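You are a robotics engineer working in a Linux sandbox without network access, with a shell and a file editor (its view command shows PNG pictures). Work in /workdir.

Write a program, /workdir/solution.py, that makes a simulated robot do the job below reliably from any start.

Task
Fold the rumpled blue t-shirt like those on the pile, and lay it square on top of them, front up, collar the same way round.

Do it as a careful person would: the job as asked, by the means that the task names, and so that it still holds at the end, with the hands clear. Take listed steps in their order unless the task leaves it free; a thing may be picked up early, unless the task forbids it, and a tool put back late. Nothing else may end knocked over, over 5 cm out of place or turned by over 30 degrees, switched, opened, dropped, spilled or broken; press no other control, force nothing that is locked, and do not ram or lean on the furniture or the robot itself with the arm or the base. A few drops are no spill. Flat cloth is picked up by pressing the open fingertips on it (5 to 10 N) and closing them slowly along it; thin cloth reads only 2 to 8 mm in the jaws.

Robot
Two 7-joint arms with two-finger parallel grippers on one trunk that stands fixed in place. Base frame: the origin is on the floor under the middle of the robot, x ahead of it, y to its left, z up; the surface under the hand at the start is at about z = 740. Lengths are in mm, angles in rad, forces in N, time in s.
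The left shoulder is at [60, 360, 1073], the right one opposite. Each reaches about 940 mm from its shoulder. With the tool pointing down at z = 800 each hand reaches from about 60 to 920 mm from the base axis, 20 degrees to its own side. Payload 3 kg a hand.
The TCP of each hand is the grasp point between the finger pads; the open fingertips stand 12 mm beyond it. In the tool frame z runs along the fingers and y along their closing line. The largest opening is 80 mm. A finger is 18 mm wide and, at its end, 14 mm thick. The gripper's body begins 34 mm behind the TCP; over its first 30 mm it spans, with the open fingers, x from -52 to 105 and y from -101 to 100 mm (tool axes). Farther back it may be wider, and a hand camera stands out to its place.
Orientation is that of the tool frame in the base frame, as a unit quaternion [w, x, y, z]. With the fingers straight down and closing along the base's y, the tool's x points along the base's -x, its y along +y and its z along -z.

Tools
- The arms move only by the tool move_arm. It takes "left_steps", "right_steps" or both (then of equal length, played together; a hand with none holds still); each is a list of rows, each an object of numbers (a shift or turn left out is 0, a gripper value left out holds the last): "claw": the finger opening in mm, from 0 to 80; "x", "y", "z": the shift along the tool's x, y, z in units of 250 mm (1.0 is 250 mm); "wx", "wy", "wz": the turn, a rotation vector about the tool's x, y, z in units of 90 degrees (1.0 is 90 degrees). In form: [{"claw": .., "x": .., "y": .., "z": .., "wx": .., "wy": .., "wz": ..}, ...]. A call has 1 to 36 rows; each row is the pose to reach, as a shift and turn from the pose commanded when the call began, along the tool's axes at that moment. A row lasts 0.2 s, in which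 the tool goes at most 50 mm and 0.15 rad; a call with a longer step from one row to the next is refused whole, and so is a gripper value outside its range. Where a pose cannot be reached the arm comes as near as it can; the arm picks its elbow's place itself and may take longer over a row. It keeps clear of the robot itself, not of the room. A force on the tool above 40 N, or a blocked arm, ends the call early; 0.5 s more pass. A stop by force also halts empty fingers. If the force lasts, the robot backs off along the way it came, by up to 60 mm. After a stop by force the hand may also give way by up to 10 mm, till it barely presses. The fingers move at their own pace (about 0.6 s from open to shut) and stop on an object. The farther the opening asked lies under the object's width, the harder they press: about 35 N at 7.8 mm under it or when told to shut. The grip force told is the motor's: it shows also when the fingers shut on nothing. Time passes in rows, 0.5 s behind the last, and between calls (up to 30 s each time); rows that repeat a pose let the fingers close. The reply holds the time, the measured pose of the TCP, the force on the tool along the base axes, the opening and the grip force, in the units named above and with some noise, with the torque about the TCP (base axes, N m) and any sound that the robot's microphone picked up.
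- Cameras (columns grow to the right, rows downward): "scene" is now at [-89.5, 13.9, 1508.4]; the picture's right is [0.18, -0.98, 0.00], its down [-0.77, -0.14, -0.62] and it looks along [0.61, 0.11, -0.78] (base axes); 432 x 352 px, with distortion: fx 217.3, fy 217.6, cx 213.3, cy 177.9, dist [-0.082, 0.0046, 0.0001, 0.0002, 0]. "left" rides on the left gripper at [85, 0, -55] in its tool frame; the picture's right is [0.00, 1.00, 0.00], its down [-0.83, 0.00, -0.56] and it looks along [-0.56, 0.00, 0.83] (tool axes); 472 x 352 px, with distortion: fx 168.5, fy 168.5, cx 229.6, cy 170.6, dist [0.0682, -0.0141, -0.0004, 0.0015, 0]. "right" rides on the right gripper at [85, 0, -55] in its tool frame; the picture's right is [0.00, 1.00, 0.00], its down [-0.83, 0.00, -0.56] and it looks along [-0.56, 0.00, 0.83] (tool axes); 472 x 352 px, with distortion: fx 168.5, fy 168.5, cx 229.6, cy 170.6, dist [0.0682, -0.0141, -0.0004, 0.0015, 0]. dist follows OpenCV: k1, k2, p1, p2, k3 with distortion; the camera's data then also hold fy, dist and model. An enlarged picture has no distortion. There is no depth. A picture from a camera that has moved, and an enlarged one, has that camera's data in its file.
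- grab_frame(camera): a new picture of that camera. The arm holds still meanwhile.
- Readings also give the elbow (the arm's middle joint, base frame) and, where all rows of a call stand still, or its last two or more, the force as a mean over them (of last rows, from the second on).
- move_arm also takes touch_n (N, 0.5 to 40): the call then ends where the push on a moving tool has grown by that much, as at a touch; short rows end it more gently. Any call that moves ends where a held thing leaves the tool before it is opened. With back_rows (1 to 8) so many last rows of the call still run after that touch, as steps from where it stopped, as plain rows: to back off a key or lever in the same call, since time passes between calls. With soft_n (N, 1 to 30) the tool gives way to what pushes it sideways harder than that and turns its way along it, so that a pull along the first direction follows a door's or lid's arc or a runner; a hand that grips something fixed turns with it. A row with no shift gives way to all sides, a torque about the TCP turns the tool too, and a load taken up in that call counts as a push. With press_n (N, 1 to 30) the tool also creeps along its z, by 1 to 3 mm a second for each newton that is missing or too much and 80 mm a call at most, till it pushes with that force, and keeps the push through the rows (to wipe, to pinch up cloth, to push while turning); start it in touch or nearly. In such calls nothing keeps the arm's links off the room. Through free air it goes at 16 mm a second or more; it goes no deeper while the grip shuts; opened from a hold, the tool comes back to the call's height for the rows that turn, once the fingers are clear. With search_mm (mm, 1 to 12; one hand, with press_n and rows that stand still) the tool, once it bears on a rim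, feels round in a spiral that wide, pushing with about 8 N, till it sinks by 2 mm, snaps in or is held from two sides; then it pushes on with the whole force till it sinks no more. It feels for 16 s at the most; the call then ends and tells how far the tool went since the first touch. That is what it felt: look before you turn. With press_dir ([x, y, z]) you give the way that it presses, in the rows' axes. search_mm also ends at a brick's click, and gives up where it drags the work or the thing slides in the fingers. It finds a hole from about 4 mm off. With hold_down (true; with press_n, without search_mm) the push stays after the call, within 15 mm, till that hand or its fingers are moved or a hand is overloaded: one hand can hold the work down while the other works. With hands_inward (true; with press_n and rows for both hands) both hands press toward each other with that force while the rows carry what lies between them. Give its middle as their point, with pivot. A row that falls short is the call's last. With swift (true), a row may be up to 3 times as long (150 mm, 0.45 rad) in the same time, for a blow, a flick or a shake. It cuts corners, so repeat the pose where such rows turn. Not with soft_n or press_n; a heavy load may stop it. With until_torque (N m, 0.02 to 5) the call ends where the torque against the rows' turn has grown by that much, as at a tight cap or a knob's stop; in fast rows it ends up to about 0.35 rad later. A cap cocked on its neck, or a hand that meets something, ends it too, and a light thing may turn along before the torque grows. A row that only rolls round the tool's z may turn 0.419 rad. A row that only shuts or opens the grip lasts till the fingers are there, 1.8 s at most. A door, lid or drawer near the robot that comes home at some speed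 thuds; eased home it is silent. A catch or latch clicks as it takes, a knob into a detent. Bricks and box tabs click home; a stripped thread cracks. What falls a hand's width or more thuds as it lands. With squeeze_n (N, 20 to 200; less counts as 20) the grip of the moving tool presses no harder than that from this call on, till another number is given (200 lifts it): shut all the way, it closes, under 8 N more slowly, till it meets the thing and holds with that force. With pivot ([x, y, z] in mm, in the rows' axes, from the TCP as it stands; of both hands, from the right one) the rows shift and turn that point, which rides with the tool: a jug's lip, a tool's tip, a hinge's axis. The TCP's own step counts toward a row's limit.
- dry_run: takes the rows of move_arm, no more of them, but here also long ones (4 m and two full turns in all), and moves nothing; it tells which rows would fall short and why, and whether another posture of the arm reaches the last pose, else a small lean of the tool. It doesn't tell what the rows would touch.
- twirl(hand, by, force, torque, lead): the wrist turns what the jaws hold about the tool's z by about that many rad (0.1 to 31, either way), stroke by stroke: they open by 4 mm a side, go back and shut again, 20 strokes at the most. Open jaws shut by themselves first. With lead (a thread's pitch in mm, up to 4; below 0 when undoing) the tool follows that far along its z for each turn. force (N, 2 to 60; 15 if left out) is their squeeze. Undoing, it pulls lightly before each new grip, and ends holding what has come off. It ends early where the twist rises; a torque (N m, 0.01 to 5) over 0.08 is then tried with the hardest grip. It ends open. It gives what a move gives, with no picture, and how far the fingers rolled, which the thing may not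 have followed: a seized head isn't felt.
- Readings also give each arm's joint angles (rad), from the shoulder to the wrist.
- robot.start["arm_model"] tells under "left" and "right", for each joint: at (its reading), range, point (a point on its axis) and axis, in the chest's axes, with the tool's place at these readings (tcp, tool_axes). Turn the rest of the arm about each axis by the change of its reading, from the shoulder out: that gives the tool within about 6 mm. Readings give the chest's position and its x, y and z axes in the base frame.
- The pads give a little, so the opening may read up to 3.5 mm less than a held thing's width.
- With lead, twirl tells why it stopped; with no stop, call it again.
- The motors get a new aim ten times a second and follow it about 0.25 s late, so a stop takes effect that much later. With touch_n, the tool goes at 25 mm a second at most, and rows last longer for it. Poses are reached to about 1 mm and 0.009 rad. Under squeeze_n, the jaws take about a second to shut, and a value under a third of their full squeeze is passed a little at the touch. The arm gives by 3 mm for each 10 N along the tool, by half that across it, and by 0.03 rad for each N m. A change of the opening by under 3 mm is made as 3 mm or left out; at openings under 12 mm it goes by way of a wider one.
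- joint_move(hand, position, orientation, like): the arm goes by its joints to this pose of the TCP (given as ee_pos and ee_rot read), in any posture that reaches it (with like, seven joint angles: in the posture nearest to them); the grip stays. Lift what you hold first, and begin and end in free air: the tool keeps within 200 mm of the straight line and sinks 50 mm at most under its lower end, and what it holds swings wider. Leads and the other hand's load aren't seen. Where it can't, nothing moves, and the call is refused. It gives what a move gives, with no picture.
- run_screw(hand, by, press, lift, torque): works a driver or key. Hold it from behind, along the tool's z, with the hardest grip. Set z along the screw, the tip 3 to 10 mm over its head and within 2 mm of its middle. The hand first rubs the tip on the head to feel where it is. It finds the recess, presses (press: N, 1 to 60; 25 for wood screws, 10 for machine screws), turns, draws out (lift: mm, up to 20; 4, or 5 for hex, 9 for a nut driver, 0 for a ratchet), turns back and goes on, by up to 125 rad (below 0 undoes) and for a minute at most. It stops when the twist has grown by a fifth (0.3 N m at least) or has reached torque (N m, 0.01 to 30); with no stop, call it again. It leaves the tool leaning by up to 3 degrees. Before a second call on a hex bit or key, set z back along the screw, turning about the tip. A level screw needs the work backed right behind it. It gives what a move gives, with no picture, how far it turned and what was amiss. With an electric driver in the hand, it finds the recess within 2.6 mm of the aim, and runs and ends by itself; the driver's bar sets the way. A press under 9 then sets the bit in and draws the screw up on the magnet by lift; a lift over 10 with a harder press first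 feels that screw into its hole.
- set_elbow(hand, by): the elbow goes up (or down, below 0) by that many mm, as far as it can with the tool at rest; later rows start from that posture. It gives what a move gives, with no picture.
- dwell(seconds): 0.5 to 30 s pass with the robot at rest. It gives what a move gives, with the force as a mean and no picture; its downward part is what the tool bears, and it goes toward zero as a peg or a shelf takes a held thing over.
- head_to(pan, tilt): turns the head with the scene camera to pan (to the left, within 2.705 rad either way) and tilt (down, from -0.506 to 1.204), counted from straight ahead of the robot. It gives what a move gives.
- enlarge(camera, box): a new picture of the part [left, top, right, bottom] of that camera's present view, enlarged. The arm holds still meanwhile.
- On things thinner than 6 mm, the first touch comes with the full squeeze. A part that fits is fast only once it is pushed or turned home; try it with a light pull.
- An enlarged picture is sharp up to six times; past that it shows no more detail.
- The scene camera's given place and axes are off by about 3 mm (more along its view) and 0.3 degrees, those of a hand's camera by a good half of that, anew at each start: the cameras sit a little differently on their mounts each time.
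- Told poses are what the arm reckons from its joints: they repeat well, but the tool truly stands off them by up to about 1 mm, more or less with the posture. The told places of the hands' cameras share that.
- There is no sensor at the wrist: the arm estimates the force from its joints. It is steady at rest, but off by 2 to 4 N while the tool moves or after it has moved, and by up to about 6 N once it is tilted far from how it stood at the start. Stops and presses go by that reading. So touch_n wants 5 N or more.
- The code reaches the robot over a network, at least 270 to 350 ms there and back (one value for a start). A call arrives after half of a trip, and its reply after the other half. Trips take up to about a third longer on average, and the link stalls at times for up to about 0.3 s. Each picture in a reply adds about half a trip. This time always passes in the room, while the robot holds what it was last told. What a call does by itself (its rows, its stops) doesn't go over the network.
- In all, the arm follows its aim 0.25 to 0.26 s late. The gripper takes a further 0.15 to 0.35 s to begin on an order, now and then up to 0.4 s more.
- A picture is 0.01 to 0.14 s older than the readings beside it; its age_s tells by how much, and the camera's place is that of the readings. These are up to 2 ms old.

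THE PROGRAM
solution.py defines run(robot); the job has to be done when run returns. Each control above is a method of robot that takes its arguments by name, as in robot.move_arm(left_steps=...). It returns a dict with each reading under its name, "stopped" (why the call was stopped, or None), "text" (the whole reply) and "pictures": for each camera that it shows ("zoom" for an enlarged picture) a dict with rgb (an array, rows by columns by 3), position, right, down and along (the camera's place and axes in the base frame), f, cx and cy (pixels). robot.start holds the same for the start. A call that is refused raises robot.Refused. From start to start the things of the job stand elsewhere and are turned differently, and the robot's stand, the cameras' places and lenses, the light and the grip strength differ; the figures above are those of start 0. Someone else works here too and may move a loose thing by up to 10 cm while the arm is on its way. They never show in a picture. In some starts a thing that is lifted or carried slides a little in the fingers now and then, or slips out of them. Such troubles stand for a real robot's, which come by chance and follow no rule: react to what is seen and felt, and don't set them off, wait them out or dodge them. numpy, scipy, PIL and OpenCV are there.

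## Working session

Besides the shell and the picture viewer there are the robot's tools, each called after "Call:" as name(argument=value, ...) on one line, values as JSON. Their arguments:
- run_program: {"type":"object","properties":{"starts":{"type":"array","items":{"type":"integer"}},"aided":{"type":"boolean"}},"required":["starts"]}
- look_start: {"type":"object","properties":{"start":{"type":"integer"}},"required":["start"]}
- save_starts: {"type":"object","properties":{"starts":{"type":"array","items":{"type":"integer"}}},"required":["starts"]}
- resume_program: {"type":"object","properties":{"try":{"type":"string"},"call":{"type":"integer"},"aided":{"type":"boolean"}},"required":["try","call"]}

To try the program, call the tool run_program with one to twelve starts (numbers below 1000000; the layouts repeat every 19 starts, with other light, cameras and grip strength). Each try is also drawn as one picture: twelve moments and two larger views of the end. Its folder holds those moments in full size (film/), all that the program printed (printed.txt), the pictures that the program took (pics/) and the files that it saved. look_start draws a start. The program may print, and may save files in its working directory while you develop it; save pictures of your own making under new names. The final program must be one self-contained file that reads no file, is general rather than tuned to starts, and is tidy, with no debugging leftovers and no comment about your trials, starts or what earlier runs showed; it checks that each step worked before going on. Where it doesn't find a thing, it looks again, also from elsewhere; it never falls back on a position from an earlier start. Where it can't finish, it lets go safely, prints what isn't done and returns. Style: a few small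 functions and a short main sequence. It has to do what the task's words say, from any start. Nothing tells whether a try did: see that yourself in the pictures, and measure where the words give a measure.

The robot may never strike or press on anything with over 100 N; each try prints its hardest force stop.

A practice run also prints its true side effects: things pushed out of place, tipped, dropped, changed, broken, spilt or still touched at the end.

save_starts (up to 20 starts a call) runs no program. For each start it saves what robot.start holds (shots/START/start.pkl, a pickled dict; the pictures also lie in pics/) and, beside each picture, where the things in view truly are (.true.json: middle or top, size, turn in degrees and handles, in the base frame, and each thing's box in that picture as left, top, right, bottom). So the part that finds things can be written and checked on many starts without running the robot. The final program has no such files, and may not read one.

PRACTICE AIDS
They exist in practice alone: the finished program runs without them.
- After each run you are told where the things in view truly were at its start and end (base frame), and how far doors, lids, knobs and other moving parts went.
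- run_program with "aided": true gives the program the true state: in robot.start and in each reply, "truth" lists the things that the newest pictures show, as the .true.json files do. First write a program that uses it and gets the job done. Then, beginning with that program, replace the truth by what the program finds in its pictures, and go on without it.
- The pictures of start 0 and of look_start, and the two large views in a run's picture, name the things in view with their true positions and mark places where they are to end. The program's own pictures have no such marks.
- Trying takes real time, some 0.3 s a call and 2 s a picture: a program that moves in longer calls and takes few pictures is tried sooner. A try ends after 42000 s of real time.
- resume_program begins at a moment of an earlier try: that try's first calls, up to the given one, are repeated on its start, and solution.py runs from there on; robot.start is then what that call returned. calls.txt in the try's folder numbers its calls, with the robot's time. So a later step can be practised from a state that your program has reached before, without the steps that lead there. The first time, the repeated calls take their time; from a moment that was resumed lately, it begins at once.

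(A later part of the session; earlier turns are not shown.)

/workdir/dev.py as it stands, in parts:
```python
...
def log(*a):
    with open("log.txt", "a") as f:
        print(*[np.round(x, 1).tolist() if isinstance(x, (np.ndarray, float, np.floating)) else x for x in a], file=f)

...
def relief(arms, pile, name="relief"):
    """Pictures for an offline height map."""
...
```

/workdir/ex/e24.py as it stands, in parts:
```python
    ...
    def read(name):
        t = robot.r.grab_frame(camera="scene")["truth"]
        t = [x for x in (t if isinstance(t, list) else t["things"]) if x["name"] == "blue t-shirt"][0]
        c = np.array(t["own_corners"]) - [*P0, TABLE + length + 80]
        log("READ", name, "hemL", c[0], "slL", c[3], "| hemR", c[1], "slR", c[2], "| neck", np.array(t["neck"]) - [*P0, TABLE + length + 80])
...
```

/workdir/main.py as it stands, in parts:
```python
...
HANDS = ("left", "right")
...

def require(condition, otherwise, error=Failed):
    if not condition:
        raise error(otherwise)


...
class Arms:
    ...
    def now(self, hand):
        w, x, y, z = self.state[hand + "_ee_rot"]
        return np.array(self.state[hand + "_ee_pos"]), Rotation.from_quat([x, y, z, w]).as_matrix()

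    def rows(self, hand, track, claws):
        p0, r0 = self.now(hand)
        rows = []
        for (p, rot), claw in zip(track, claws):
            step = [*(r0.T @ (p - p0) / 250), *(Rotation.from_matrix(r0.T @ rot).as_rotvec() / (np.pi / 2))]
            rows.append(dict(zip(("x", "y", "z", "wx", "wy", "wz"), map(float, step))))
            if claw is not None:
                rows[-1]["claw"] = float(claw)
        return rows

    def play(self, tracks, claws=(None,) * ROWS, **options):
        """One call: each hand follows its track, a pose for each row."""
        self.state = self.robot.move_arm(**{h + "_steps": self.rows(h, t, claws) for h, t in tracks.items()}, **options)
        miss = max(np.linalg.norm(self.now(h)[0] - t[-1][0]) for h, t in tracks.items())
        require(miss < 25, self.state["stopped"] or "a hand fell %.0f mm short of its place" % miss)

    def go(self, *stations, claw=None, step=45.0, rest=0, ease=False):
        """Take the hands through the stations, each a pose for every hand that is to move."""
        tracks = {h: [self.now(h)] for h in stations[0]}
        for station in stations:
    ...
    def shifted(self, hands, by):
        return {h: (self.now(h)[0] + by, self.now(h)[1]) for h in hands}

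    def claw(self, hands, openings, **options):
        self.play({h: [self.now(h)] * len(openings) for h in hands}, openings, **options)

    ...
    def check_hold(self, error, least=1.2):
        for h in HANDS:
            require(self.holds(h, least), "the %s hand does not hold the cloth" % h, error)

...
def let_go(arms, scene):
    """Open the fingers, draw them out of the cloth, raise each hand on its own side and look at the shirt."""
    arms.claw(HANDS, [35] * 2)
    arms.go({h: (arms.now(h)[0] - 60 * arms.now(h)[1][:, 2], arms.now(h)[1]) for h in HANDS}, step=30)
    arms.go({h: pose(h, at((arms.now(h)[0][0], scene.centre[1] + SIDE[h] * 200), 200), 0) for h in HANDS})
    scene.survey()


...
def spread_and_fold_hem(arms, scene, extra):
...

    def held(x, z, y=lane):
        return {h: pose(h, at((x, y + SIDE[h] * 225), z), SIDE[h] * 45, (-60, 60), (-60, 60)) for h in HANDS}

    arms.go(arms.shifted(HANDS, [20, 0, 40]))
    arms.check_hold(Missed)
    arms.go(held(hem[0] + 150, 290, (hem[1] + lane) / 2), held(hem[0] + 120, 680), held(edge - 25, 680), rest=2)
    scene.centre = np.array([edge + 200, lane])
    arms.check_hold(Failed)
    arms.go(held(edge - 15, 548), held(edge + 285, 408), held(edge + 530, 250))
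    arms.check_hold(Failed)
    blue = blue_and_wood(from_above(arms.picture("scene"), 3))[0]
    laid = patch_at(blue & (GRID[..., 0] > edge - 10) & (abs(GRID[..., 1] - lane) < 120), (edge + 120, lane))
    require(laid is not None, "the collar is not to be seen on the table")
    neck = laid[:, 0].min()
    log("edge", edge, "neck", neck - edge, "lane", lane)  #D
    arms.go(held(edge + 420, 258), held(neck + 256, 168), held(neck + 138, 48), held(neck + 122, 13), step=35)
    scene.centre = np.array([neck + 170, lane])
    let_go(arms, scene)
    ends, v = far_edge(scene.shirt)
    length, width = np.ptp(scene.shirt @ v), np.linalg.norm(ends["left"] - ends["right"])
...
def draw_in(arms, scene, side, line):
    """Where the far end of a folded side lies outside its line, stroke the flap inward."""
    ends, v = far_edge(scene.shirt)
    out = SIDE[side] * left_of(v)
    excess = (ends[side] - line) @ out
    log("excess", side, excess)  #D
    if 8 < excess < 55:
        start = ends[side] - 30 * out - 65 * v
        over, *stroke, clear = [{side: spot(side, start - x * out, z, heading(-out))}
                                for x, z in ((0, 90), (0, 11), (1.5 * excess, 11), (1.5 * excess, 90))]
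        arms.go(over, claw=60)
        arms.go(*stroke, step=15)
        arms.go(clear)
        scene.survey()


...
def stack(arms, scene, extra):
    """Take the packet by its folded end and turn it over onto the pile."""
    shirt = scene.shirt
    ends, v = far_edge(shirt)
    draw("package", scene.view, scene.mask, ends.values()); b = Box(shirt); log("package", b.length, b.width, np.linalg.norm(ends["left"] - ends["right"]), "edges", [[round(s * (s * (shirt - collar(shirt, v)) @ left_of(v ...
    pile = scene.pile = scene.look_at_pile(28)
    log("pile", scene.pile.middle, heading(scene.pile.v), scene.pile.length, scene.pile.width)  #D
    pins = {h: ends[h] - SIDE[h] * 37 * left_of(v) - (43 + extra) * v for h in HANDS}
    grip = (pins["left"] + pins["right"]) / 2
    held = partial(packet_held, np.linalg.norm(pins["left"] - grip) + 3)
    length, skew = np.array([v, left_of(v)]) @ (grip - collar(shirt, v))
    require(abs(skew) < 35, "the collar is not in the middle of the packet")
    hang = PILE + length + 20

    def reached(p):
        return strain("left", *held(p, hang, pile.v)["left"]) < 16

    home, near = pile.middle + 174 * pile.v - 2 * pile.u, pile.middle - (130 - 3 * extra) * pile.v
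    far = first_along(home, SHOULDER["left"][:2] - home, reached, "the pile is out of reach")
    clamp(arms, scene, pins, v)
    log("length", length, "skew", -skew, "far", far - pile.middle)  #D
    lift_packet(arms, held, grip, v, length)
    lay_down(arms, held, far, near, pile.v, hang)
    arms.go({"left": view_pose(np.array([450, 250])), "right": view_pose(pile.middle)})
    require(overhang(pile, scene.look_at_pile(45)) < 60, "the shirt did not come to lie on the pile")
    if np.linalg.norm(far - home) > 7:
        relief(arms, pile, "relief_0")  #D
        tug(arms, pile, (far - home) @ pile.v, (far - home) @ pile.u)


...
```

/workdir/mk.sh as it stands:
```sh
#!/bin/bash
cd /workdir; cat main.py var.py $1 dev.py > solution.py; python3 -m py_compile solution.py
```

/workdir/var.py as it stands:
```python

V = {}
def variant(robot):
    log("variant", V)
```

```bash
cd /workdir; python3 -c "
import cv2,numpy as np,glob
fs=sorted(glob.glob('/workdir/runs/059_start16/z*.png')); print(fs)
a=[cv2.imread(f) for f in fs]; a=[cv2.resize(x[:,x.shape[1]//2:],(500,380)) for x in a]
cv2.imwrite('/workdir/tmp/a.png',np.hstack(a))"; grep truth runs/059_start16/log.txt | cut -c1-150
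```

```text
['/workdir/runs/059_start16/z003_open.png', '/workdir/runs/059_start16/z006_up.png', '/workdir/runs/059_start16/z015_out.png']
   truth {centre: [493, 75, 754], corners: [[314, -58, 758], [660, -79, 748], [666, 202, 751], [318, 234, 747]], top_z: 788, own_corners: [[443, 138, 
   truth {centre: [493, 75, 754], corners: [[314, -58, 758], [660, -79, 748], [666, 202, 751], [318, 234, 747]], top_z: 794, own_corners: [[443, 138, 
   truth {centre: [493, 75, 754], corners: [[314, -58, 758], [660, -79, 748], [666, 202, 751], [318, 234, 747]], top_z: 794, own_corners: [[443, 138, 
```

View /workdir/tmp/a.png

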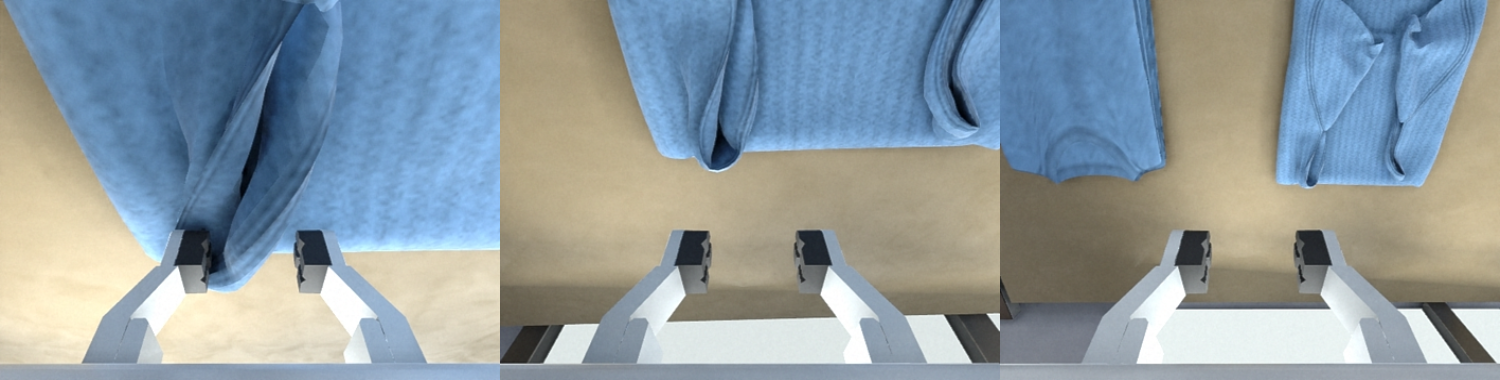

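```bash
cd /workdir; cp main.py ex/main_055.py; python3 - <<'E'
s=open('main.py').read()
def R(a,b):
    global s
    assert s.count(a)==1,a
    s=s.replace(a,b)
R('''def require(condition''','''class Short(Failed):
    """An arm gave up on its way, with nothing touched."""


def require(condition''')
R('''        miss = max(np.linalg.norm(self.now(h)[0] - t[-1][0]) for h, t in tracks.items())
        require(miss < 25, self.state["stopped"] or "a hand fell %.0f mm short of its place" % miss)

    def go(self, *stations, claw=None, step=45.0, rest=0, ease=False):
        """Take the hands through the stations, each a pose for every hand that is to move."""
''','''        miss, stop = self.gap({h: t[-1] for h, t in tracks.items()}), self.state["stopped"]
        require(miss < 25, stop or "a hand fell %.0f mm short of its place" % miss, Failed if stop else Short)

    def go(self, *stations, **manner):
        """Take the hands through the stations; where an arm gives up between two, go on with the next."""
        try:
            self.sweep(stations, **manner)
        except Short:
            log("MISSED short", self.state["text"].split("out of reach")[-1][:120])  #D
            if len(stations) == 1:
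                raise
            self.go(*stations[1 + np.argmin(list(map(self.gap, stations[:-1]))):], **manner)

    def sweep(self, stations, claw=None, step=45.0, rest=0, ease=False):
        """Join the stations, each a pose for every hand that is to move, by rows and play them."""
''')
R('''    def rows(self, hand, track, claws):''','''    def gap(self, station):
        return max(np.linalg.norm(self.now(h)[0] - p) for h, (p, _) in station.items())

    def rows(self, hand, track, claws):''')
R('''    arms.check_hold(Failed)
    let_go(arms, scene)
    draw_in(''','''    arms.check_hold(Failed)
    arms.claw(HANDS, [35] * 2)
    arms.go(arms.shifted([side], [*(-25 * out), 100]), step=30)  # a corner hooked on a finger then drops inward
    let_go(arms, scene)
    draw_in(''')
R("if 8 < excess < 55:","if 8 < excess < 70:")
R("pile.middle + 174 * pile.v - 2 * pile.u, pile.middle - (130 - 3 * extra) * pile.v","pile.middle + 186 * pile.v - 2 * pile.u, pile.middle - (137 - 3 * extra) * pile.v")
R("if np.linalg.norm(far - home) > 7:","if np.linalg.norm(far - home) > 13:")
open('main.py','w').write(s)
E
./mk.sh
```

```text
(no output)
```

Call:
run_program(starts=[13,18,16,116,12,32,15,2,7,1,3,0], aided=true)

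```text
start 13: the program ran to its end; ended at 280 s after 132 calls; force stops 0; side effects: none; picture: runs/060_start13/film.png
truly, at the start (base frame, mm): blue t-shirt middle [622.0, -20.0, 751.0], its own corners (two of the hem, then the upper outer ends) [[361.0, 193.0, 742.0], [395.0, -247.0, 741.0], [778.0, -268.0, 763.0], [750.0, 222.0, 741.0]], the middle of its top edge [781.0, -23.0, 742.0], 56% lying open; folded blue t-shirt middle [524.0, -484.0, 769.0], turned -89.0 degrees; folded blue t-shirt middle [541.0, -479.0, 749.0], turned -91.0 degrees
truly, at the end (base frame, mm): blue t-shirt middle [488.0, -488.0, 791.0], its own corners (two of the hem, then the upper outer ends) [[554.0, -450.0, 786.0], [562.0, -542.0, 787.0], [487.0, -526.0, 780.0], [532.0, -431.0, 780.0]], the middle of its top edge [690.0, -509.0, 781.0], 29% lying open; folded blue t-shirt middle [524.0, -484.0, 769.0], turned -89.0 degrees; folded blue t-shirt middle [541.0, -479.0, 749.0], turned -91.0 degrees
The shirt lies folded on the pile.

start 18: the program ran to its end; ended at 268 s after 120 calls; force stops 0; side effects: none; picture: runs/060_start18/film.png
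truly, at the start (base frame, mm): blue t-shirt middle [552.0, 22.0, 751.0], its own corners (two of the hem, then the upper outer ends) [[305.0, 251.0, 742.0], [310.0, -190.0, 741.0], [691.0, -236.0, 763.0], [696.0, 254.0, 741.0]], the middle of its top edge [710.0, 8.0, 742.0], 56% lying open; folded blue t-shirt middle [474.0, -434.0, 769.0], turned -89.0 degrees; folded blue t-shirt middle [491.0, -429.0, 749.0], turned -91.0 degrees
truly, at the end (base frame, mm): blue t-shirt middle [447.0, -436.0, 791.0], its own corners (two of the hem, then the upper outer ends) [[496.0, -380.0, 787.0], [529.0, -500.0, 800.0], [503.0, -517.0, 780.0], [483.0, -440.0, 786.0]], the middle of its top edge [645.0, -434.0, 781.0], 30% lying open; folded blue t-shirt middle [473.0, -434.0, 769.0], turned -89.0 degrees; folded blue t-shirt middle [491.0, -429.0, 749.0], turned -91.0 degrees
The shirt lies folded on the pile.

start 16: the program ran to its end; ended at 262 s after 120 calls; force stops 0; side effects: none; picture: runs/060_start16/film.png
truly, at the start (base frame, mm): blue t-shirt middle [563.0, 74.0, 751.0], its own corners (two of the hem, then the upper outer ends) [[299.0, 283.0, 742.0], [339.0, -156.0, 741.0], [722.0, -173.0, 763.0], [688.0, 317.0, 741.0]], the middle of its top edge [722.0, 73.0, 742.0], 56% lying open; folded blue t-shirt middle [474.0, -434.0, 769.0], turned -89.0 degrees; folded blue t-shirt middle [491.0, -429.0, 749.0], turned -91.0 degrees
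truly, at the end (base frame, mm): blue t-shirt middle [446.0, -432.0, 791.0], its own corners (two of the hem, then the upper outer ends) [[531.0, -402.0, 781.0], [545.0, -487.0, 784.0], [485.0, -533.0, 780.0], [494.0, -383.0, 780.0]], the middle of its top edge [638.0, -421.0, 781.0], 29% lying open; folded blue t-shirt middle [474.0, -434.0, 769.0], turned -89.0 degrees; folded blue t-shirt middle [491.0, -429.0, 749.0], turned -91.0 degrees
The shirt lies folded on the pile.

start 116: the program ran to its end; ended at 269 s after 120 calls; force stops 0; side effects: none; picture: runs/060_start116/film.png
truly, at the start (base frame, mm): blue t-shirt middle [676.0, 109.0, 751.0], its own corners (two of the hem, then the upper outer ends) [[416.0, 324.0, 742.0], [448.0, -116.0, 741.0], [830.0, -140.0, 763.0], [806.0, 350.0, 741.0]], the middle of its top edge [835.0, 105.0, 742.0], 56% lying open; folded blue t-shirt middle [574.0, -384.0, 769.0], turned -89.0 degrees; folded blue t-shirt middle [591.0, -379.0, 749.0], turned -91.0 degrees
truly, at the end (base frame, mm): blue t-shirt middle [549.0, -387.0, 791.0], its own corners (two of the hem, then the upper outer ends) [[646.0, -351.0, 781.0], [639.0, -488.0, 784.0], [599.0, -421.0, 783.0], [604.0, -372.0, 785.0]], the middle of its top edge [741.0, -388.0, 781.0], 29% lying open; folded blue t-shirt middle [574.0, -384.0, 769.0], turned -89.0 degrees; folded blue t-shirt middle [591.0, -379.0, 749.0], turned -91.0 degrees
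The shirt lies folded on the pile.

start 12: the program ran to its end; ended at 276 s after 121 calls; force stops 1, the hardest at 52 N; side effects: none; picture: runs/060_start12/film.png
truly, at the start (base frame, mm): blue t-shirt middle [573.0, -21.0, 751.0], its own corners (two of the hem, then the upper outer ends) [[324.0, 207.0, 742.0], [333.0, -235.0, 741.0], [714.0, -278.0, 762.0], [714.0, 213.0, 741.0]], the middle of its top edge [731.0, -33.0, 742.0], 56% lying open; folded blue t-shirt middle [474.0, -484.0, 769.0], turned -89.0 degrees; folded blue t-shirt middle [491.0, -479.0, 749.0], turned -91.0 degrees
truly, at the end (base frame, mm): blue t-shirt middle [443.0, -487.0, 792.0], its own corners (two of the hem, then the upper outer ends) [[526.0, -457.0, 785.0], [532.0, -544.0, 781.0], [453.0, -523.0, 781.0], [496.0, -449.0, 780.0]], the middle of its top edge [637.0, -476.0, 781.0], 29% lying open; folded blue t-shirt middle [474.0, -484.0, 769.0], turned -89.0 degrees; folded blue t-shirt middle [491.0, -479.0, 749.0], turned -91.0 degrees
The shirt lies folded on the pile.

start 32: the program ran to its end; ended at 269 s after 132 calls; force stops 0; side effects: none; picture: runs/060_start32/film.png
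truly, at the start (base frame, mm): blue t-shirt middle [622.0, -20.0, 751.0], its own corners (two of the hem, then the upper outer ends) [[361.0, 193.0, 742.0], [395.0, -247.0, 741.0], [778.0, -268.0, 763.0], [750.0, 222.0, 741.0]], the middle of its top edge [781.0, -23.0, 742.0], 56% lying open; folded blue t-shirt middle [524.0, -484.0, 769.0], turned -89.0 degrees; folded blue t-shirt middle [541.0, -479.0, 749.0], turned -91.0 degrees
truly, at the end (base frame, mm): blue t-shirt middle [496.0, -480.0, 793.0], its own corners (two of the hem, then the upper outer ends) [[570.0, -452.0, 781.0], [584.0, -495.0, 780.0], [509.0, -496.0, 780.0], [514.0, -463.0, 780.0]], the middle of its top edge [690.0, -495.0, 781.0], 27% lying open; folded blue t-shirt middle [524.0, -484.0, 769.0], turned -89.0 degrees; folded blue t-shirt middle [541.0, -479.0, 749.0], turned -91.0 degrees
The shirt lies folded on the pile.

start 15: the program ran to its end; ended at 260 s after 122 calls; force stops 0; side effects: none; picture: runs/060_start15/film.png
truly, at the start (base frame, mm): blue t-shirt middle [610.0, 40.0, 751.0], its own corners (two of the hem, then the upper outer ends) [[360.0, 267.0, 742.0], [371.0, -174.0, 741.0], [752.0, -216.0, 763.0], [751.0, 274.0, 741.0]], the middle of its top edge [768.0, 29.0, 742.0], 56% lying open; folded blue t-shirt middle [524.0, -434.0, 769.0], turned -89.0 degrees; folded blue t-shirt middle [541.0, -429.0, 749.0], turned -91.0 degrees
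truly, at the end (base frame, mm): blue t-shirt middle [498.0, -439.0, 792.0], its own corners (two of the hem, then the upper outer ends) [[583.0, -424.0, 781.0], [597.0, -482.0, 797.0], [564.0, -504.0, 780.0], [532.0, -350.0, 783.0]], the middle of its top edge [691.0, -449.0, 781.0], 28% lying open; folded blue t-shirt middle [524.0, -434.0, 769.0], turned -89.0 degrees; folded blue t-shirt middle [541.0, -429.0, 749.0], turned -91.0 degrees
The shirt lies folded on the pile.

start 2: the program ran to its end; ended at 258 s after 120 calls; force stops 0; side effects: none; picture: runs/060_start2/film.png
truly, at the start (base frame, mm): blue t-shirt middle [676.0, 109.0, 751.0], its own corners (two of the hem, then the upper outer ends) [[417.0, 324.0, 742.0], [448.0, -117.0, 741.0], [830.0, -140.0, 763.0], [806.0, 349.0, 741.0]], the middle of its top edge [835.0, 104.0, 742.0], 56% lying open; folded blue t-shirt middle [574.0, -384.0, 769.0], turned -89.0 degrees; folded blue t-shirt middle [591.0, -379.0, 749.0], turned -91.0 degrees
truly, at the end (base frame, mm): blue t-shirt middle [554.0, -386.0, 790.0], its own corners (two of the hem, then the upper outer ends) [[588.0, -317.0, 786.0], [646.0, -440.0, 787.0], [650.0, -399.0, 789.0], [600.0, -377.0, 784.0]], the middle of its top edge [755.0, -383.0, 781.0], 31% lying open; folded blue t-shirt middle [574.0, -384.0, 769.0], turned -89.0 degrees; folded blue t-shirt middle [591.0, -379.0, 749.0], turned -91.0 degrees
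The shirt lies folded on the pile.

start 7: the program ran to its end; ended at 255 s after 120 calls; force stops 0; side effects: none; picture: runs/060_start7/film.png
truly, at the start (base frame, mm): blue t-shirt middle [564.0, 41.0, 751.0], its own corners (two of the hem, then the upper outer ends) [[298.0, 248.0, 742.0], [342.0, -191.0, 741.0], [725.0, -204.0, 762.0], [686.0, 286.0, 741.0]], the middle of its top edge [723.0, 42.0, 742.0], 55% lying open; folded blue t-shirt middle [474.0, -434.0, 769.0], turned -89.0 degrees; folded blue t-shirt middle [491.0, -429.0, 749.0], turned -91.0 degrees
truly, at the end (base frame, mm): blue t-shirt middle [429.0, -429.0, 791.0], its own corners (two of the hem, then the upper outer ends) [[517.0, -383.0, 782.0], [525.0, -482.0, 783.0], [474.0, -526.0, 783.0], [499.0, -432.0, 785.0]], the middle of its top edge [616.0, -423.0, 781.0], 28% lying open; folded blue t-shirt middle [473.0, -434.0, 769.0], turned -89.0 degrees; folded blue t-shirt middle [491.0, -429.0, 749.0], turned -91.0 degrees
The shirt lies folded on the pile.

start 1: the program ran to its end; ended at 256 s after 120 calls; force stops 0; side effects: none; picture: runs/060_start1/film.png
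truly, at the start (base frame, mm): blue t-shirt middle [539.0, 136.0, 751.0], its own corners (two of the hem, then the upper outer ends) [[289.0, 362.0, 742.0], [300.0, -79.0, 741.0], [681.0, -120.0, 762.0], [679.0, 371.0, 741.0]], the middle of its top edge [697.0, 125.0, 742.0], 55% lying open; folded blue t-shirt middle [474.0, -334.0, 769.0], turned -89.0 degrees; folded blue t-shirt middle [491.0, -329.0, 749.0], turned -91.0 degrees
truly, at the end (base frame, mm): blue t-shirt middle [452.0, -332.0, 790.0], its own corners (two of the hem, then the upper outer ends) [[502.0, -274.0, 784.0], [520.0, -394.0, 785.0], [523.0, -358.0, 780.0], [532.0, -322.0, 784.0]], the middle of its top edge [650.0, -322.0, 781.0], 32% lying open; folded blue t-shirt middle [474.0, -334.0, 769.0], turned -89.0 degrees; folded blue t-shirt middle [491.0, -329.0, 749.0], turned -91.0 degrees
The shirt lies folded on the pile.

start 3: the program ran to its end; ended at 273 s after 120 calls; force stops 0; side effects: none; picture: runs/060_start3/film.png
truly, at the start (base frame, mm): blue t-shirt middle [563.0, 4.0, 751.0], its own corners (two of the hem, then the upper outer ends) [[337.0, 253.0, 742.0], [305.0, -187.0, 741.0], [681.0, -265.0, 763.0], [726.0, 224.0, 741.0]], the middle of its top edge [720.0, -23.0, 742.0], 56% lying open; folded blue t-shirt middle [474.0, -484.0, 769.0], turned -89.0 degrees; folded blue t-shirt middle [491.0, -479.0, 749.0], turned -91.0 degrees
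truly, at the end (base frame, mm): blue t-shirt middle [449.0, -480.0, 792.0], its own corners (two of the hem, then the upper outer ends) [[569.0, -456.0, 781.0], [542.0, -547.0, 784.0], [506.0, -502.0, 784.0], [481.0, -403.0, 780.0]], the middle of its top edge [639.0, -469.0, 781.0], 29% lying open; folded blue t-shirt middle [474.0, -484.0, 769.0], turned -89.0 degrees; folded blue t-shirt middle [491.0, -479.0, 749.0], turned -91.0 degrees
The shirt lies folded on the pile.

start 0: the program ran to its end; ended at 247 s after 120 calls; force stops 0; side effects: none; picture: runs/060_start0/film.png
truly, at the start (base frame, mm): blue t-shirt middle [578.0, 74.0, 751.0], its own corners (two of the hem, then the upper outer ends) [[332.0, 305.0, 742.0], [336.0, -136.0, 741.0], [716.0, -185.0, 762.0], [723.0, 306.0, 741.0]], the middle of its top edge [736.0, 60.0, 742.0], 56% lying open; folded blue t-shirt middle [524.0, -384.0, 769.0], turned -89.0 degrees; folded blue t-shirt middle [541.0, -379.0, 749.0], turned -91.0 degrees
truly, at the end (base frame, mm): blue t-shirt middle [505.0, -387.0, 791.0], its own corners (two of the hem, then the upper outer ends) [[545.0, -337.0, 800.0], [607.0, -460.0, 785.0], [577.0, -475.0, 783.0], [566.0, -361.0, 780.0]], the middle of its top edge [704.0, -377.0, 781.0], 31% lying open; folded blue t-shirt middle [523.0, -384.0, 769.0], turned -89.0 degrees; folded blue t-shirt middle [541.0, -379.0, 749.0], turned -91.0 degrees
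The shirt lies folded on the pile.
```

```bash
cd /workdir; python3 sum.py 060; R=_c python3 relief.py 060 4 0.9
```

```text
0:  P 368 302 273 edges [[155,155,154,151,141],[-143,-143,-144,-141,-133]] o7.1/6.5 skew -3.9 far [186.0,2.3] done [5.7, -1.4] 384.8 307.4 done [4.7, 0.7] 383.2 308.2 
     necks [736,-389,785][740,-388,785][709,-382,781][704,-377,781] sleeves [577,-475,783][566,-361,780] top_z: 816
1:  P 377 304 276 edges [[149,147,144,140,136],[-153,-151,-151,-150,-144]] o6.7/7.6 skew 4.6 far [186.0,1.3] done [9.5, 4.4] 378.9 318.6 done [1.5, 0.8] 385.0 309.1 
     necks [669,-318,798][676,-319,798][655,-317,781][650,-322,781] sleeves [523,-358,780][532,-322,784] top_z: 814
2:  P 386 292 274 edges [[143,141,139,134,132],[-141,-145,-149,-150,-146]] o6.5/6.5 skew 6.9 far [186.0,1.3] done [7.5, -0.0] 380.0 312.0 done [3.5, -2.0] 386.6 308.6 
     necks [767,-385,801][765,-385,802][755,-383,781] sleeves [650,-399,789][600,-377,784] top_z: 811
3:  P 378 283 264 edges [[137,134,130,125,122],[-143,-146,-150,-149,-146]] o6.7/7.2 skew 11.8 far [182.6,4.5] done [3.1, -4.5] 367.6 288.2 done [-4.3, -2.9] 376.6 294.2 
     necks [685,-473,807][686,-472,808][641,-465,781][639,-469,781] sleeves [506,-502,784][481,-403,780] top_z: 816
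7:  P 379 274 258 edges [[130,130,129,129,124],[-142,-139,-143,-139,-138]] o6.6/7.2 skew 6.6 far [186.0,1.4] done [-3.6, 12.0] 372.0 292.0 done [-18.4, 6.2] 376.5 292.1 
     necks [681,-428,809][686,-428,810][637,-421,781][616,-423,781] sleeves [474,-526,783][499,-432,785] top_z: 816
12:  !!stopped in row 1 (right hand): the force on the tool passed its limit at 52 N (the reading P 381 290 267 edges [[143,138,138,135,130],[-139,-144,-147,-145,-142]] o7.6/7.9 skew 5.6 far [182.6,4.4] done [0.9, -2.5] 367.2 297.8 done [-9.9, -2.9] 379.7 301.8 
     necks [678,-482,807][682,-481,808][642,-475,781][637,-476,781] sleeves [453,-523,781][496,-449,780] top_z: 816
13:  P 379 285 264 edges [[144,143,143,141,136],[-139,-140,-140,-138,-133]] o7.2/9.6 skew -2.4 far [166.6,26.8] done [-16.4, 6.3] 384.0 296.0 done [-12.6, -2.1] 393.1 290.6 
     necks [706,-470,813][707,-470,813][678,-477,781][690,-509,781] sleeves [487,-526,780][532,-431,780] top_z: 813
15:  P 381 282 266 edges [[140,142,145,141,139],[-138,-136,-138,-135,-131]] o6.0/6.6 skew -4.5 far [186.0,1.4] done [-2.0, -1.9] 368.0 282.0 done [-6.0, -3.9] 372.0 282.0 
     necks [736,-443,806][735,-444,806][692,-448,781][691,-449,781] sleeves [564,-504,780][532,-350,783] top_z: 815
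16:  P 382 286 275 edges [[140,138,135,131,130],[-141,-144,-149,-151,-149]] o7.0/7.8 skew 8.9 far [186.0,1.4] done [-4.3, 7.2] 373.4 296.2 done [-8.2, 5.4] 370.6 297.2 
     necks [680,-426,805][682,-426,805][640,-419,781][638,-421,781] sleeves [485,-533,780][494,-383,780] top_z: 813
18:  P 386 288 265 edges [[140,139,138,133,128],[-143,-146,-144,-143,-140]] o7.7/7.7 skew 7.0 far [186.0,1.3] done [0.8, 4.7] 385.8 303.9 done [-3.6, -0.6] 388.4 302.6 
     necks [676,-437,808][681,-437,808][646,-434,781][645,-434,781] sleeves [503,-517,780][483,-440,786] top_z: 816
32:  P 374 284 263 edges [[132,135,138,135,128],[-142,-145,-146,-145,-138]] o6.0/7.2 skew 5.3 far [164.2,30.0] done [-9.4, 7.1] 362.5 287.7 done [-4.1, 1.1] 360.0 288.0 
     necks [704,-452,803][707,-452,803][681,-472,781][690,-495,781] sleeves [509,-496,780][514,-463,780] top_z: 818
116:  P 372 292 273 edges [[141,140,138,137,133],[-145,-152,-152,-149,-143]] o7.6/7.4 skew 6.2 far [186.0,1.3] done [-2.6, -7.4] 367.5 315.7 done [-2.9, -2.9] 370.0 306.0 
     necks [781,-379,809][782,-380,809][742,-385,781][741,-388,781] sleeves [599,-421,783][604,-372,785] top_z: 817
0 far+0 near+3 L+7 R+8 | h 21 sd 7.3 max 34 steep 9% | L 129 137 141 149 150 147 146 | R 139 148 151 151 144 145 144
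1 far+6 near+8 L+9 R+11 | h 20 sd 6.0 max 34 steep 4% | L 134 140 143 145 148 152 139 | R 139 143 149 152 154 151 148
2 far+7 near+5 L+3 R+9 | h 23 sd 6.4 max 34 steep 3% | L 134 136 142 146 145 143 133 | R 140 151 151 151 152 151 145
3 far-19 near+1 L-2 R+7 | h 20 sd 6.0 max 32 steep 3% | L 120 137 138 140 138 135 120 | R 132 139 144 148 150 145 139
7 far-26 near+10 L+6 R-4 | h 20 sd 6.0 max 30 steep 6% | L 129 137 144 147 147 137 101 | R 133 136 139 139 136 133  85
12 far-10 near+7 L+0 R+8 | h 23 sd 7.3 max 35 steep 8% | L 127 136 139 143 139 133 131 | R 136 143 143 148 149 139 134
13 far-11 near+14 L-1 R+2 | h 25 sd 7.4 max 36 steep 8% | L 142 140 139 137 136 136 122 | R 136 137 143 145 140 137 128
15 far-8 near+5 L-8 R+1 | h 26 sd 5.6 max 36 steep 8% | L 127 133 130 129 133 130 114 | R 137 141 141 143 138 144 126
16 far-13 near+4 L+9 R+2 | h 21 sd 5.9 max 30 steep 5% | L 139 142 148 151 152 149 130 | R 140 145 142 137 133 133 118
18 far-1 near+10 L-2 R+7 | h 25 sd 7.5 max 40 steep 7% | L 126 133 138 141 141 139 127 | R 141 146 147 150 149 146 138
32 far-11 near-1 L-4 R-2 | h 25 sd 6.5 max 38 steep 12% | L 124 136 139 139 136 138 127 | R 135 141 140 135 129 126 116
116 far-8 near+1 L+3 R+13 | h 23 sd 6.9 max 35 steep 6% | L 125 135 140 146 144 138 135 | R 138 147 151 154 154 148 147
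```

View /workdir/tmp/relief.png

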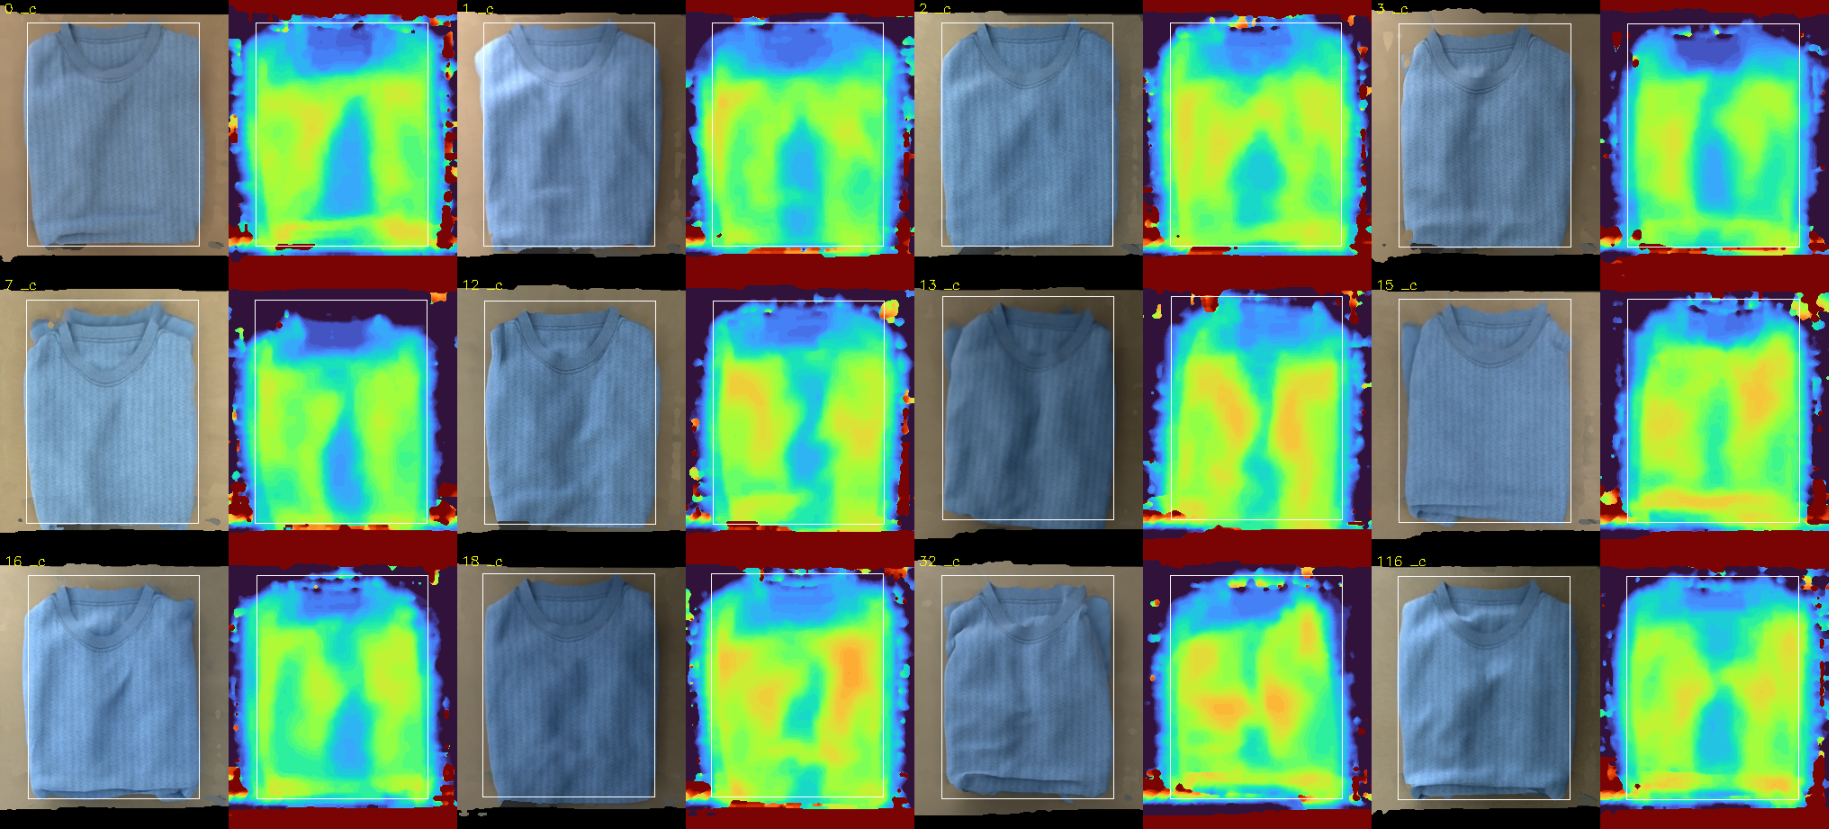

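```bash
cd /workdir; cat > tmp/land.py <<'E'
import sys,glob,re,numpy as np
for run,near in (a.split(':') for a in sys.argv[1:]):
  for r in sorted(glob.glob(f'/workdir/runs/{run}*'),key=lambda r:int(r.split('start')[1])):
    L=open(r+'/log.txt').read().split('\n')
    try: i=[k for k,l in enumerate(L) if l.startswith('length')][-1]
    except IndexError: continue
    length=float(L[i].split()[1]); far=eval(L[i].split('far ')[1])
    c=eval(re.search(r'\[.*\]',[l for l in L if l.startswith('pile')][-1]).group(0))
    P=[l for l in L if l.startswith('package')][-1].split()
    N=[]
    for l in L[i:]:
        if 'truth' in l and 'neck' in l:
            n=eval(re.search(r'neck: (\[[^]]*\])',l).group(1))
            if not N or n!=N[-1]: N.append(n)
    hov=[n for n in N if n[2]>783][-1]; low=[n for n in N if n[2]<=783]
    o=re.findall(r' o([\d.]+)',[x for x in L[:i] if x.startswith('#')][-1])
    print(r.split('/')[-1],'len',round(length),'P',P[1],'o',o,'far',round(far[0]),'hover',round(hov[0]-c[0]),'z',hov[2]-779,'land',round(low[0][0]-c[0]),'end',round(low[-1][0]-c[0]),'slack',round(-float(near)+length-(low[0][0]-c[0])))
E
python3 tmp/land.py 050:130 055:130 060:137
```

```text
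050_start2 len 339 P 388.0 o ['8.1', '6.5'] far 174 hover 192 z 31 land 182 end 180 slack 28
050_start8 len 330 P 379.5 o ['6.8', '7.0'] far 174 hover 197 z 28 land 175 end 172 slack 25
050_start13 len 330 P 392.6 o ['6.5', '7.3'] far 166 hover 191 z 33 land 142 end 138 slack 59
050_start114 len 325 P 374.0 o ['6.2', '8.1'] far 174 hover 205 z 22 land 175 end 172 slack 20
050_start117 len 341 P 390.0 o ['7.0', '7.0'] far 174 hover 198 z 32 land 186 end 184 slack 25
050_start118 len 334 P 386.0 o ['6.8', '6.3'] far 174 hover 207 z 18 land 190 end 189 slack 14
050_start120 len 330 P 380.0 o ['6.2', '6.1'] far 174 hover 203 z 27 land 178 end 176 slack 22
050_start123 len 328 P 375.6 o ['7.2', '7.2'] far 174 hover 199 z 12 land 190 end 187 slack 7
050_start127 len 334 P 383.1 o ['6.5', '7.3'] far 160 hover 187 z 10 land 177 end 177 slack 28
050_start128 len 337 P 384.0 o ['7.0', '7.8'] far 174 hover 201 z 28 land 185 end 183 slack 22
050_start129 len 337 P 392.0 o ['6.8', '7.3'] far 174 hover 200 z 27 land 186 end 183 slack 20
050_start131 len 334 P 386.4 o ['7.4', '8.0'] far 174 hover 205 z 24 land 183 end 179 slack 21
055_start5 len 338 P 390.5 o ['7.6', '6.9'] far 174 hover 214 z 29 land 189 end 187 slack 19
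055_start10 len 332 P 380.8 o ['7.9', '7.0'] far 174 hover 187 z 28 land 185 end 181 slack 17
055_start12 len 330 P 379.9 o ['7.4', '7.6'] far 174 hover 204 z 28 land 172 end 171 slack 28
055_start13 len 328 P 381.6 o ['7.7', '9.3'] far 161 hover 190 z 30 land 166 end 168 slack 33
055_start18 len 334 P 385.5 o ['8.0', '8.0'] far 174 hover 196 z 23 land 174 end 168 slack 30
055_start32 len 331 P 378.0 o ['7.2', '6.8'] far 158 hover 190 z 24 land 171 end 181 slack 31
055_start51 len 337 P 388.4 o ['7.8', '6.7'] far 160 hover 184 z 22 land 181 end 188 slack 25
055_start114 len 330 P 378.0 o ['7.1', '6.8'] far 174 hover 202 z 16 land 190 end 188 slack 10
055_start117 len 338 P 384.0 o ['6.7', '7.0'] far 174 hover 197 z 26 land 178 end 175 slack 30
055_start123 len 332 P 384.5 o ['6.4', '7.5'] far 174 hover 205 z 18 land 193 end 190 slack 8
060_start0 len 321 P 368.0 o ['7.1', '6.5'] far 186 hover 222 z 6 land 191 end 186 slack -8
060_start1 len 327 P 377.2 o ['6.7', '7.6'] far 186 hover 207 z 19 land 186 end 181 slack 4
060_start2 len 331 P 386.0 o ['6.5', '6.5'] far 186 hover 196 z 23 land 186 end 186 slack 7
060_start3 len 331 P 378.1 o ['6.7', '7.2'] far 183 hover 216 z 29 land 171 end 169 slack 23
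060_start7 len 329 P 379.8 o ['6.6', '7.2'] far 186 hover 216 z 31 land 167 end 146 slack 25
060_start12 len 334 P 381.2 o ['7.6', '7.9'] far 183 hover 211 z 29 land 171 end 166 slack 26
060_start13 len 329 P 379.3 o ['7.2', '9.6'] far 167 hover 193 z 34 land 164 end 176 slack 28
060_start15 len 330 P 381.5 o ['6.0', '6.6'] far 186 hover 217 z 27 land 174 end 173 slack 19
060_start16 len 329 P 382.1 o ['7.0', '7.8'] far 186 hover 214 z 26 land 172 end 170 slack 20
060_start18 len 337 P 386.0 o ['7.7', '7.7'] far 186 hover 216 z 29 land 181 end 180 slack 19
060_start32 len 326 P 374.5 o ['6.0', '7.2'] far 164 hover 189 z 24 land 163 end 172 slack 26
060_start116 len 326 P 372.0 o ['7.6', '7.4'] far 186 hover 212 z 30 land 172 end 171 slack 17
```

```bash
cd /workdir; cat > tmp/delta.py <<'E'
import sys,glob,re,numpy as np
PC={}
for ls,c in (((1,14),(474,-334)),((0,),(524,-384)),((6,8,9),(474,-384)),((13,),(524,-484)),((2,10),(574,-384)),((3,11,12,17),(474,-484)),((4,5,7,16,18),(474,-434)),((15,),(524,-434))):
    for l in ls: PC[l]=c
D={}
for run in sys.argv[1:]:
  for r in sorted(glob.glob(f'/workdir/runs/{run}*'),key=lambda r:int(r.split('start')[1])):
    s=int(r.split('start')[1])
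    try: L=[l for l in open(r+'/log.txt') if l.startswith('pile')][-1]
    except Exception: continue
    c=eval(re.search(r'\[.*\]',L).group(0)); D.setdefault(s,[]).append(np.round(np.subtract(c,PC[s%19]),1).tolist())
for s in sorted(D): print(s,D[s])
A=np.array([np.mean(v,0) for v in D.values()]); print(A.mean(0),A.std(0))
E
python3 tmp/delta.py 050 055 060; grep -B3 -A3 "stopped in" runs/060_start12/log.txt | cut -c1-420
```

```text
0 [[-6.1, -0.6]]
1 [[-5.1, -3.1]]
2 [[-5.5, -1.1], [-5.5, -2.0]]
3 [[-4.4, -0.9]]
5 [[-2.4, 3.1]]
7 [[-4.4, -2.0]]
8 [[-4.4, -2.6]]
10 [[-2.9, -2.1]]
12 [[-3.4, -1.8], [-3.4, -1.8]]
13 [[-9.6, -0.5], [-9.5, -0.4], [-9.6, -0.3]]
15 [[-6.0, -1.1]]
16 [[-5.6, -0.4]]
18 [[-9.3, -4.2], [-9.0, -4.2]]
32 [[-5.8, -1.1], [-5.9, -1.1]]
51 [[-2.2, 0.1]]
114 [[-3.6, -2.1], [-3.6, -2.1]]
116 [[-4.1, -2.1]]
117 [[-5.5, -2.2], [-5.6, -2.8]]
118 [[1.2, -0.8]]
120 [[-5.9, 0.8]]
123 [[-3.4, -1.8], [-3.4, -1.7]]
127 [[-4.7, -1.9]]
128 [[-5.4, 3.2]]
129 [[-6.3, 1.3]]
131 [[-7.3, 2.2]]
[-4.88066667 -0.892     ] [2.15439953 1.8054739 ]
wrong right 0 0
#9 move_arm t=11.3/22 l[317,191,760] F0.1 o40.0 q[0.4,0.3,0.3,2.8,1.0,0.1,0.5] r[336,-226,760] F1.5 o40.0 q[0.3,0.3,0.3,2.9,0.8,0.1,0.5]
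#10 move_arm t=15.0/134 l[318,190,757] F7.7 o2.5 q[0.3,0.3,0.3,2.8,1.0,0.1,0.5] r[336,-226,756] F4.1 o3.8 q[0.3,0.3,0.3,2.9,0.8,0.1,0.5]
#11 move_arm t=16.1/175 l[318,190,758] F3.1 o2.5 q[0.3,0.3,0.3,2.8,1.0,0.1,0.5] r[335,-226,756] F1.6 o3.8 q[0.3,0.3,0.3,2.9,0.8,0.1,0.5] stops so far: 1, the hardest at 52 N | stopped in row 1 (right hand): the force on the tool passed its limit at 52 N (the readings are from after the stop); the commanded pose is now the measured one
#12 move_arm t=17.8/226 l[317,190,769] F-0.3 o2.5 q[0.4,0.2,0.3,2.9,1.0,0.1,0.5] r[335,-226,767] F-0.9 o3.8 q[0.3,0.2,0.3,2.9,0.8,0.1,0.5] stops so far: 1, the hardest at 52 N
#13 move_arm t=18.9/250 l[337,190,809] F-0.7 o2.5 q[0.5,0.1,0.1,2.9,0.6,0.3,0.8] r[355,-226,807] F-1.0 o3.8 q[0.4,0.1,0.1,2.9,0.5,0.3,0.7] stops so far: 1, the hardest at 52 N
#14 move_arm t=24.4/347 l[224,296,1432] F0.5 o2.5 q[0.2,-0.8,0.0,1.8,0.0,2.2,1.1] r[226,-154,1432] F-1.3 o3.8 q[0.4,-0.7,0.2,1.7,0.2,2.1,1.4] stops so far: 1, the hardest at 52 N
```

```bash
cd /workdir; R=_a python3 relief.py 060 4 0.6 >/dev/null; cp tmp/relief.png tmp/r60a.png; R=_a python3 relief.py 055 4 0.6 > /dev/null; python3 -c "
import cv2,numpy as np
a=cv2.imread('/workdir/tmp/r60a.png'); b=cv2.imread('/workdir/tmp/relief.png'); print(a.shape,b.shape)
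cv2.imwrite('/workdir/tmp/a.png',np.vstack([a,b]))"
```

```text
(553, 1219, 3) (553, 1219, 3)
```

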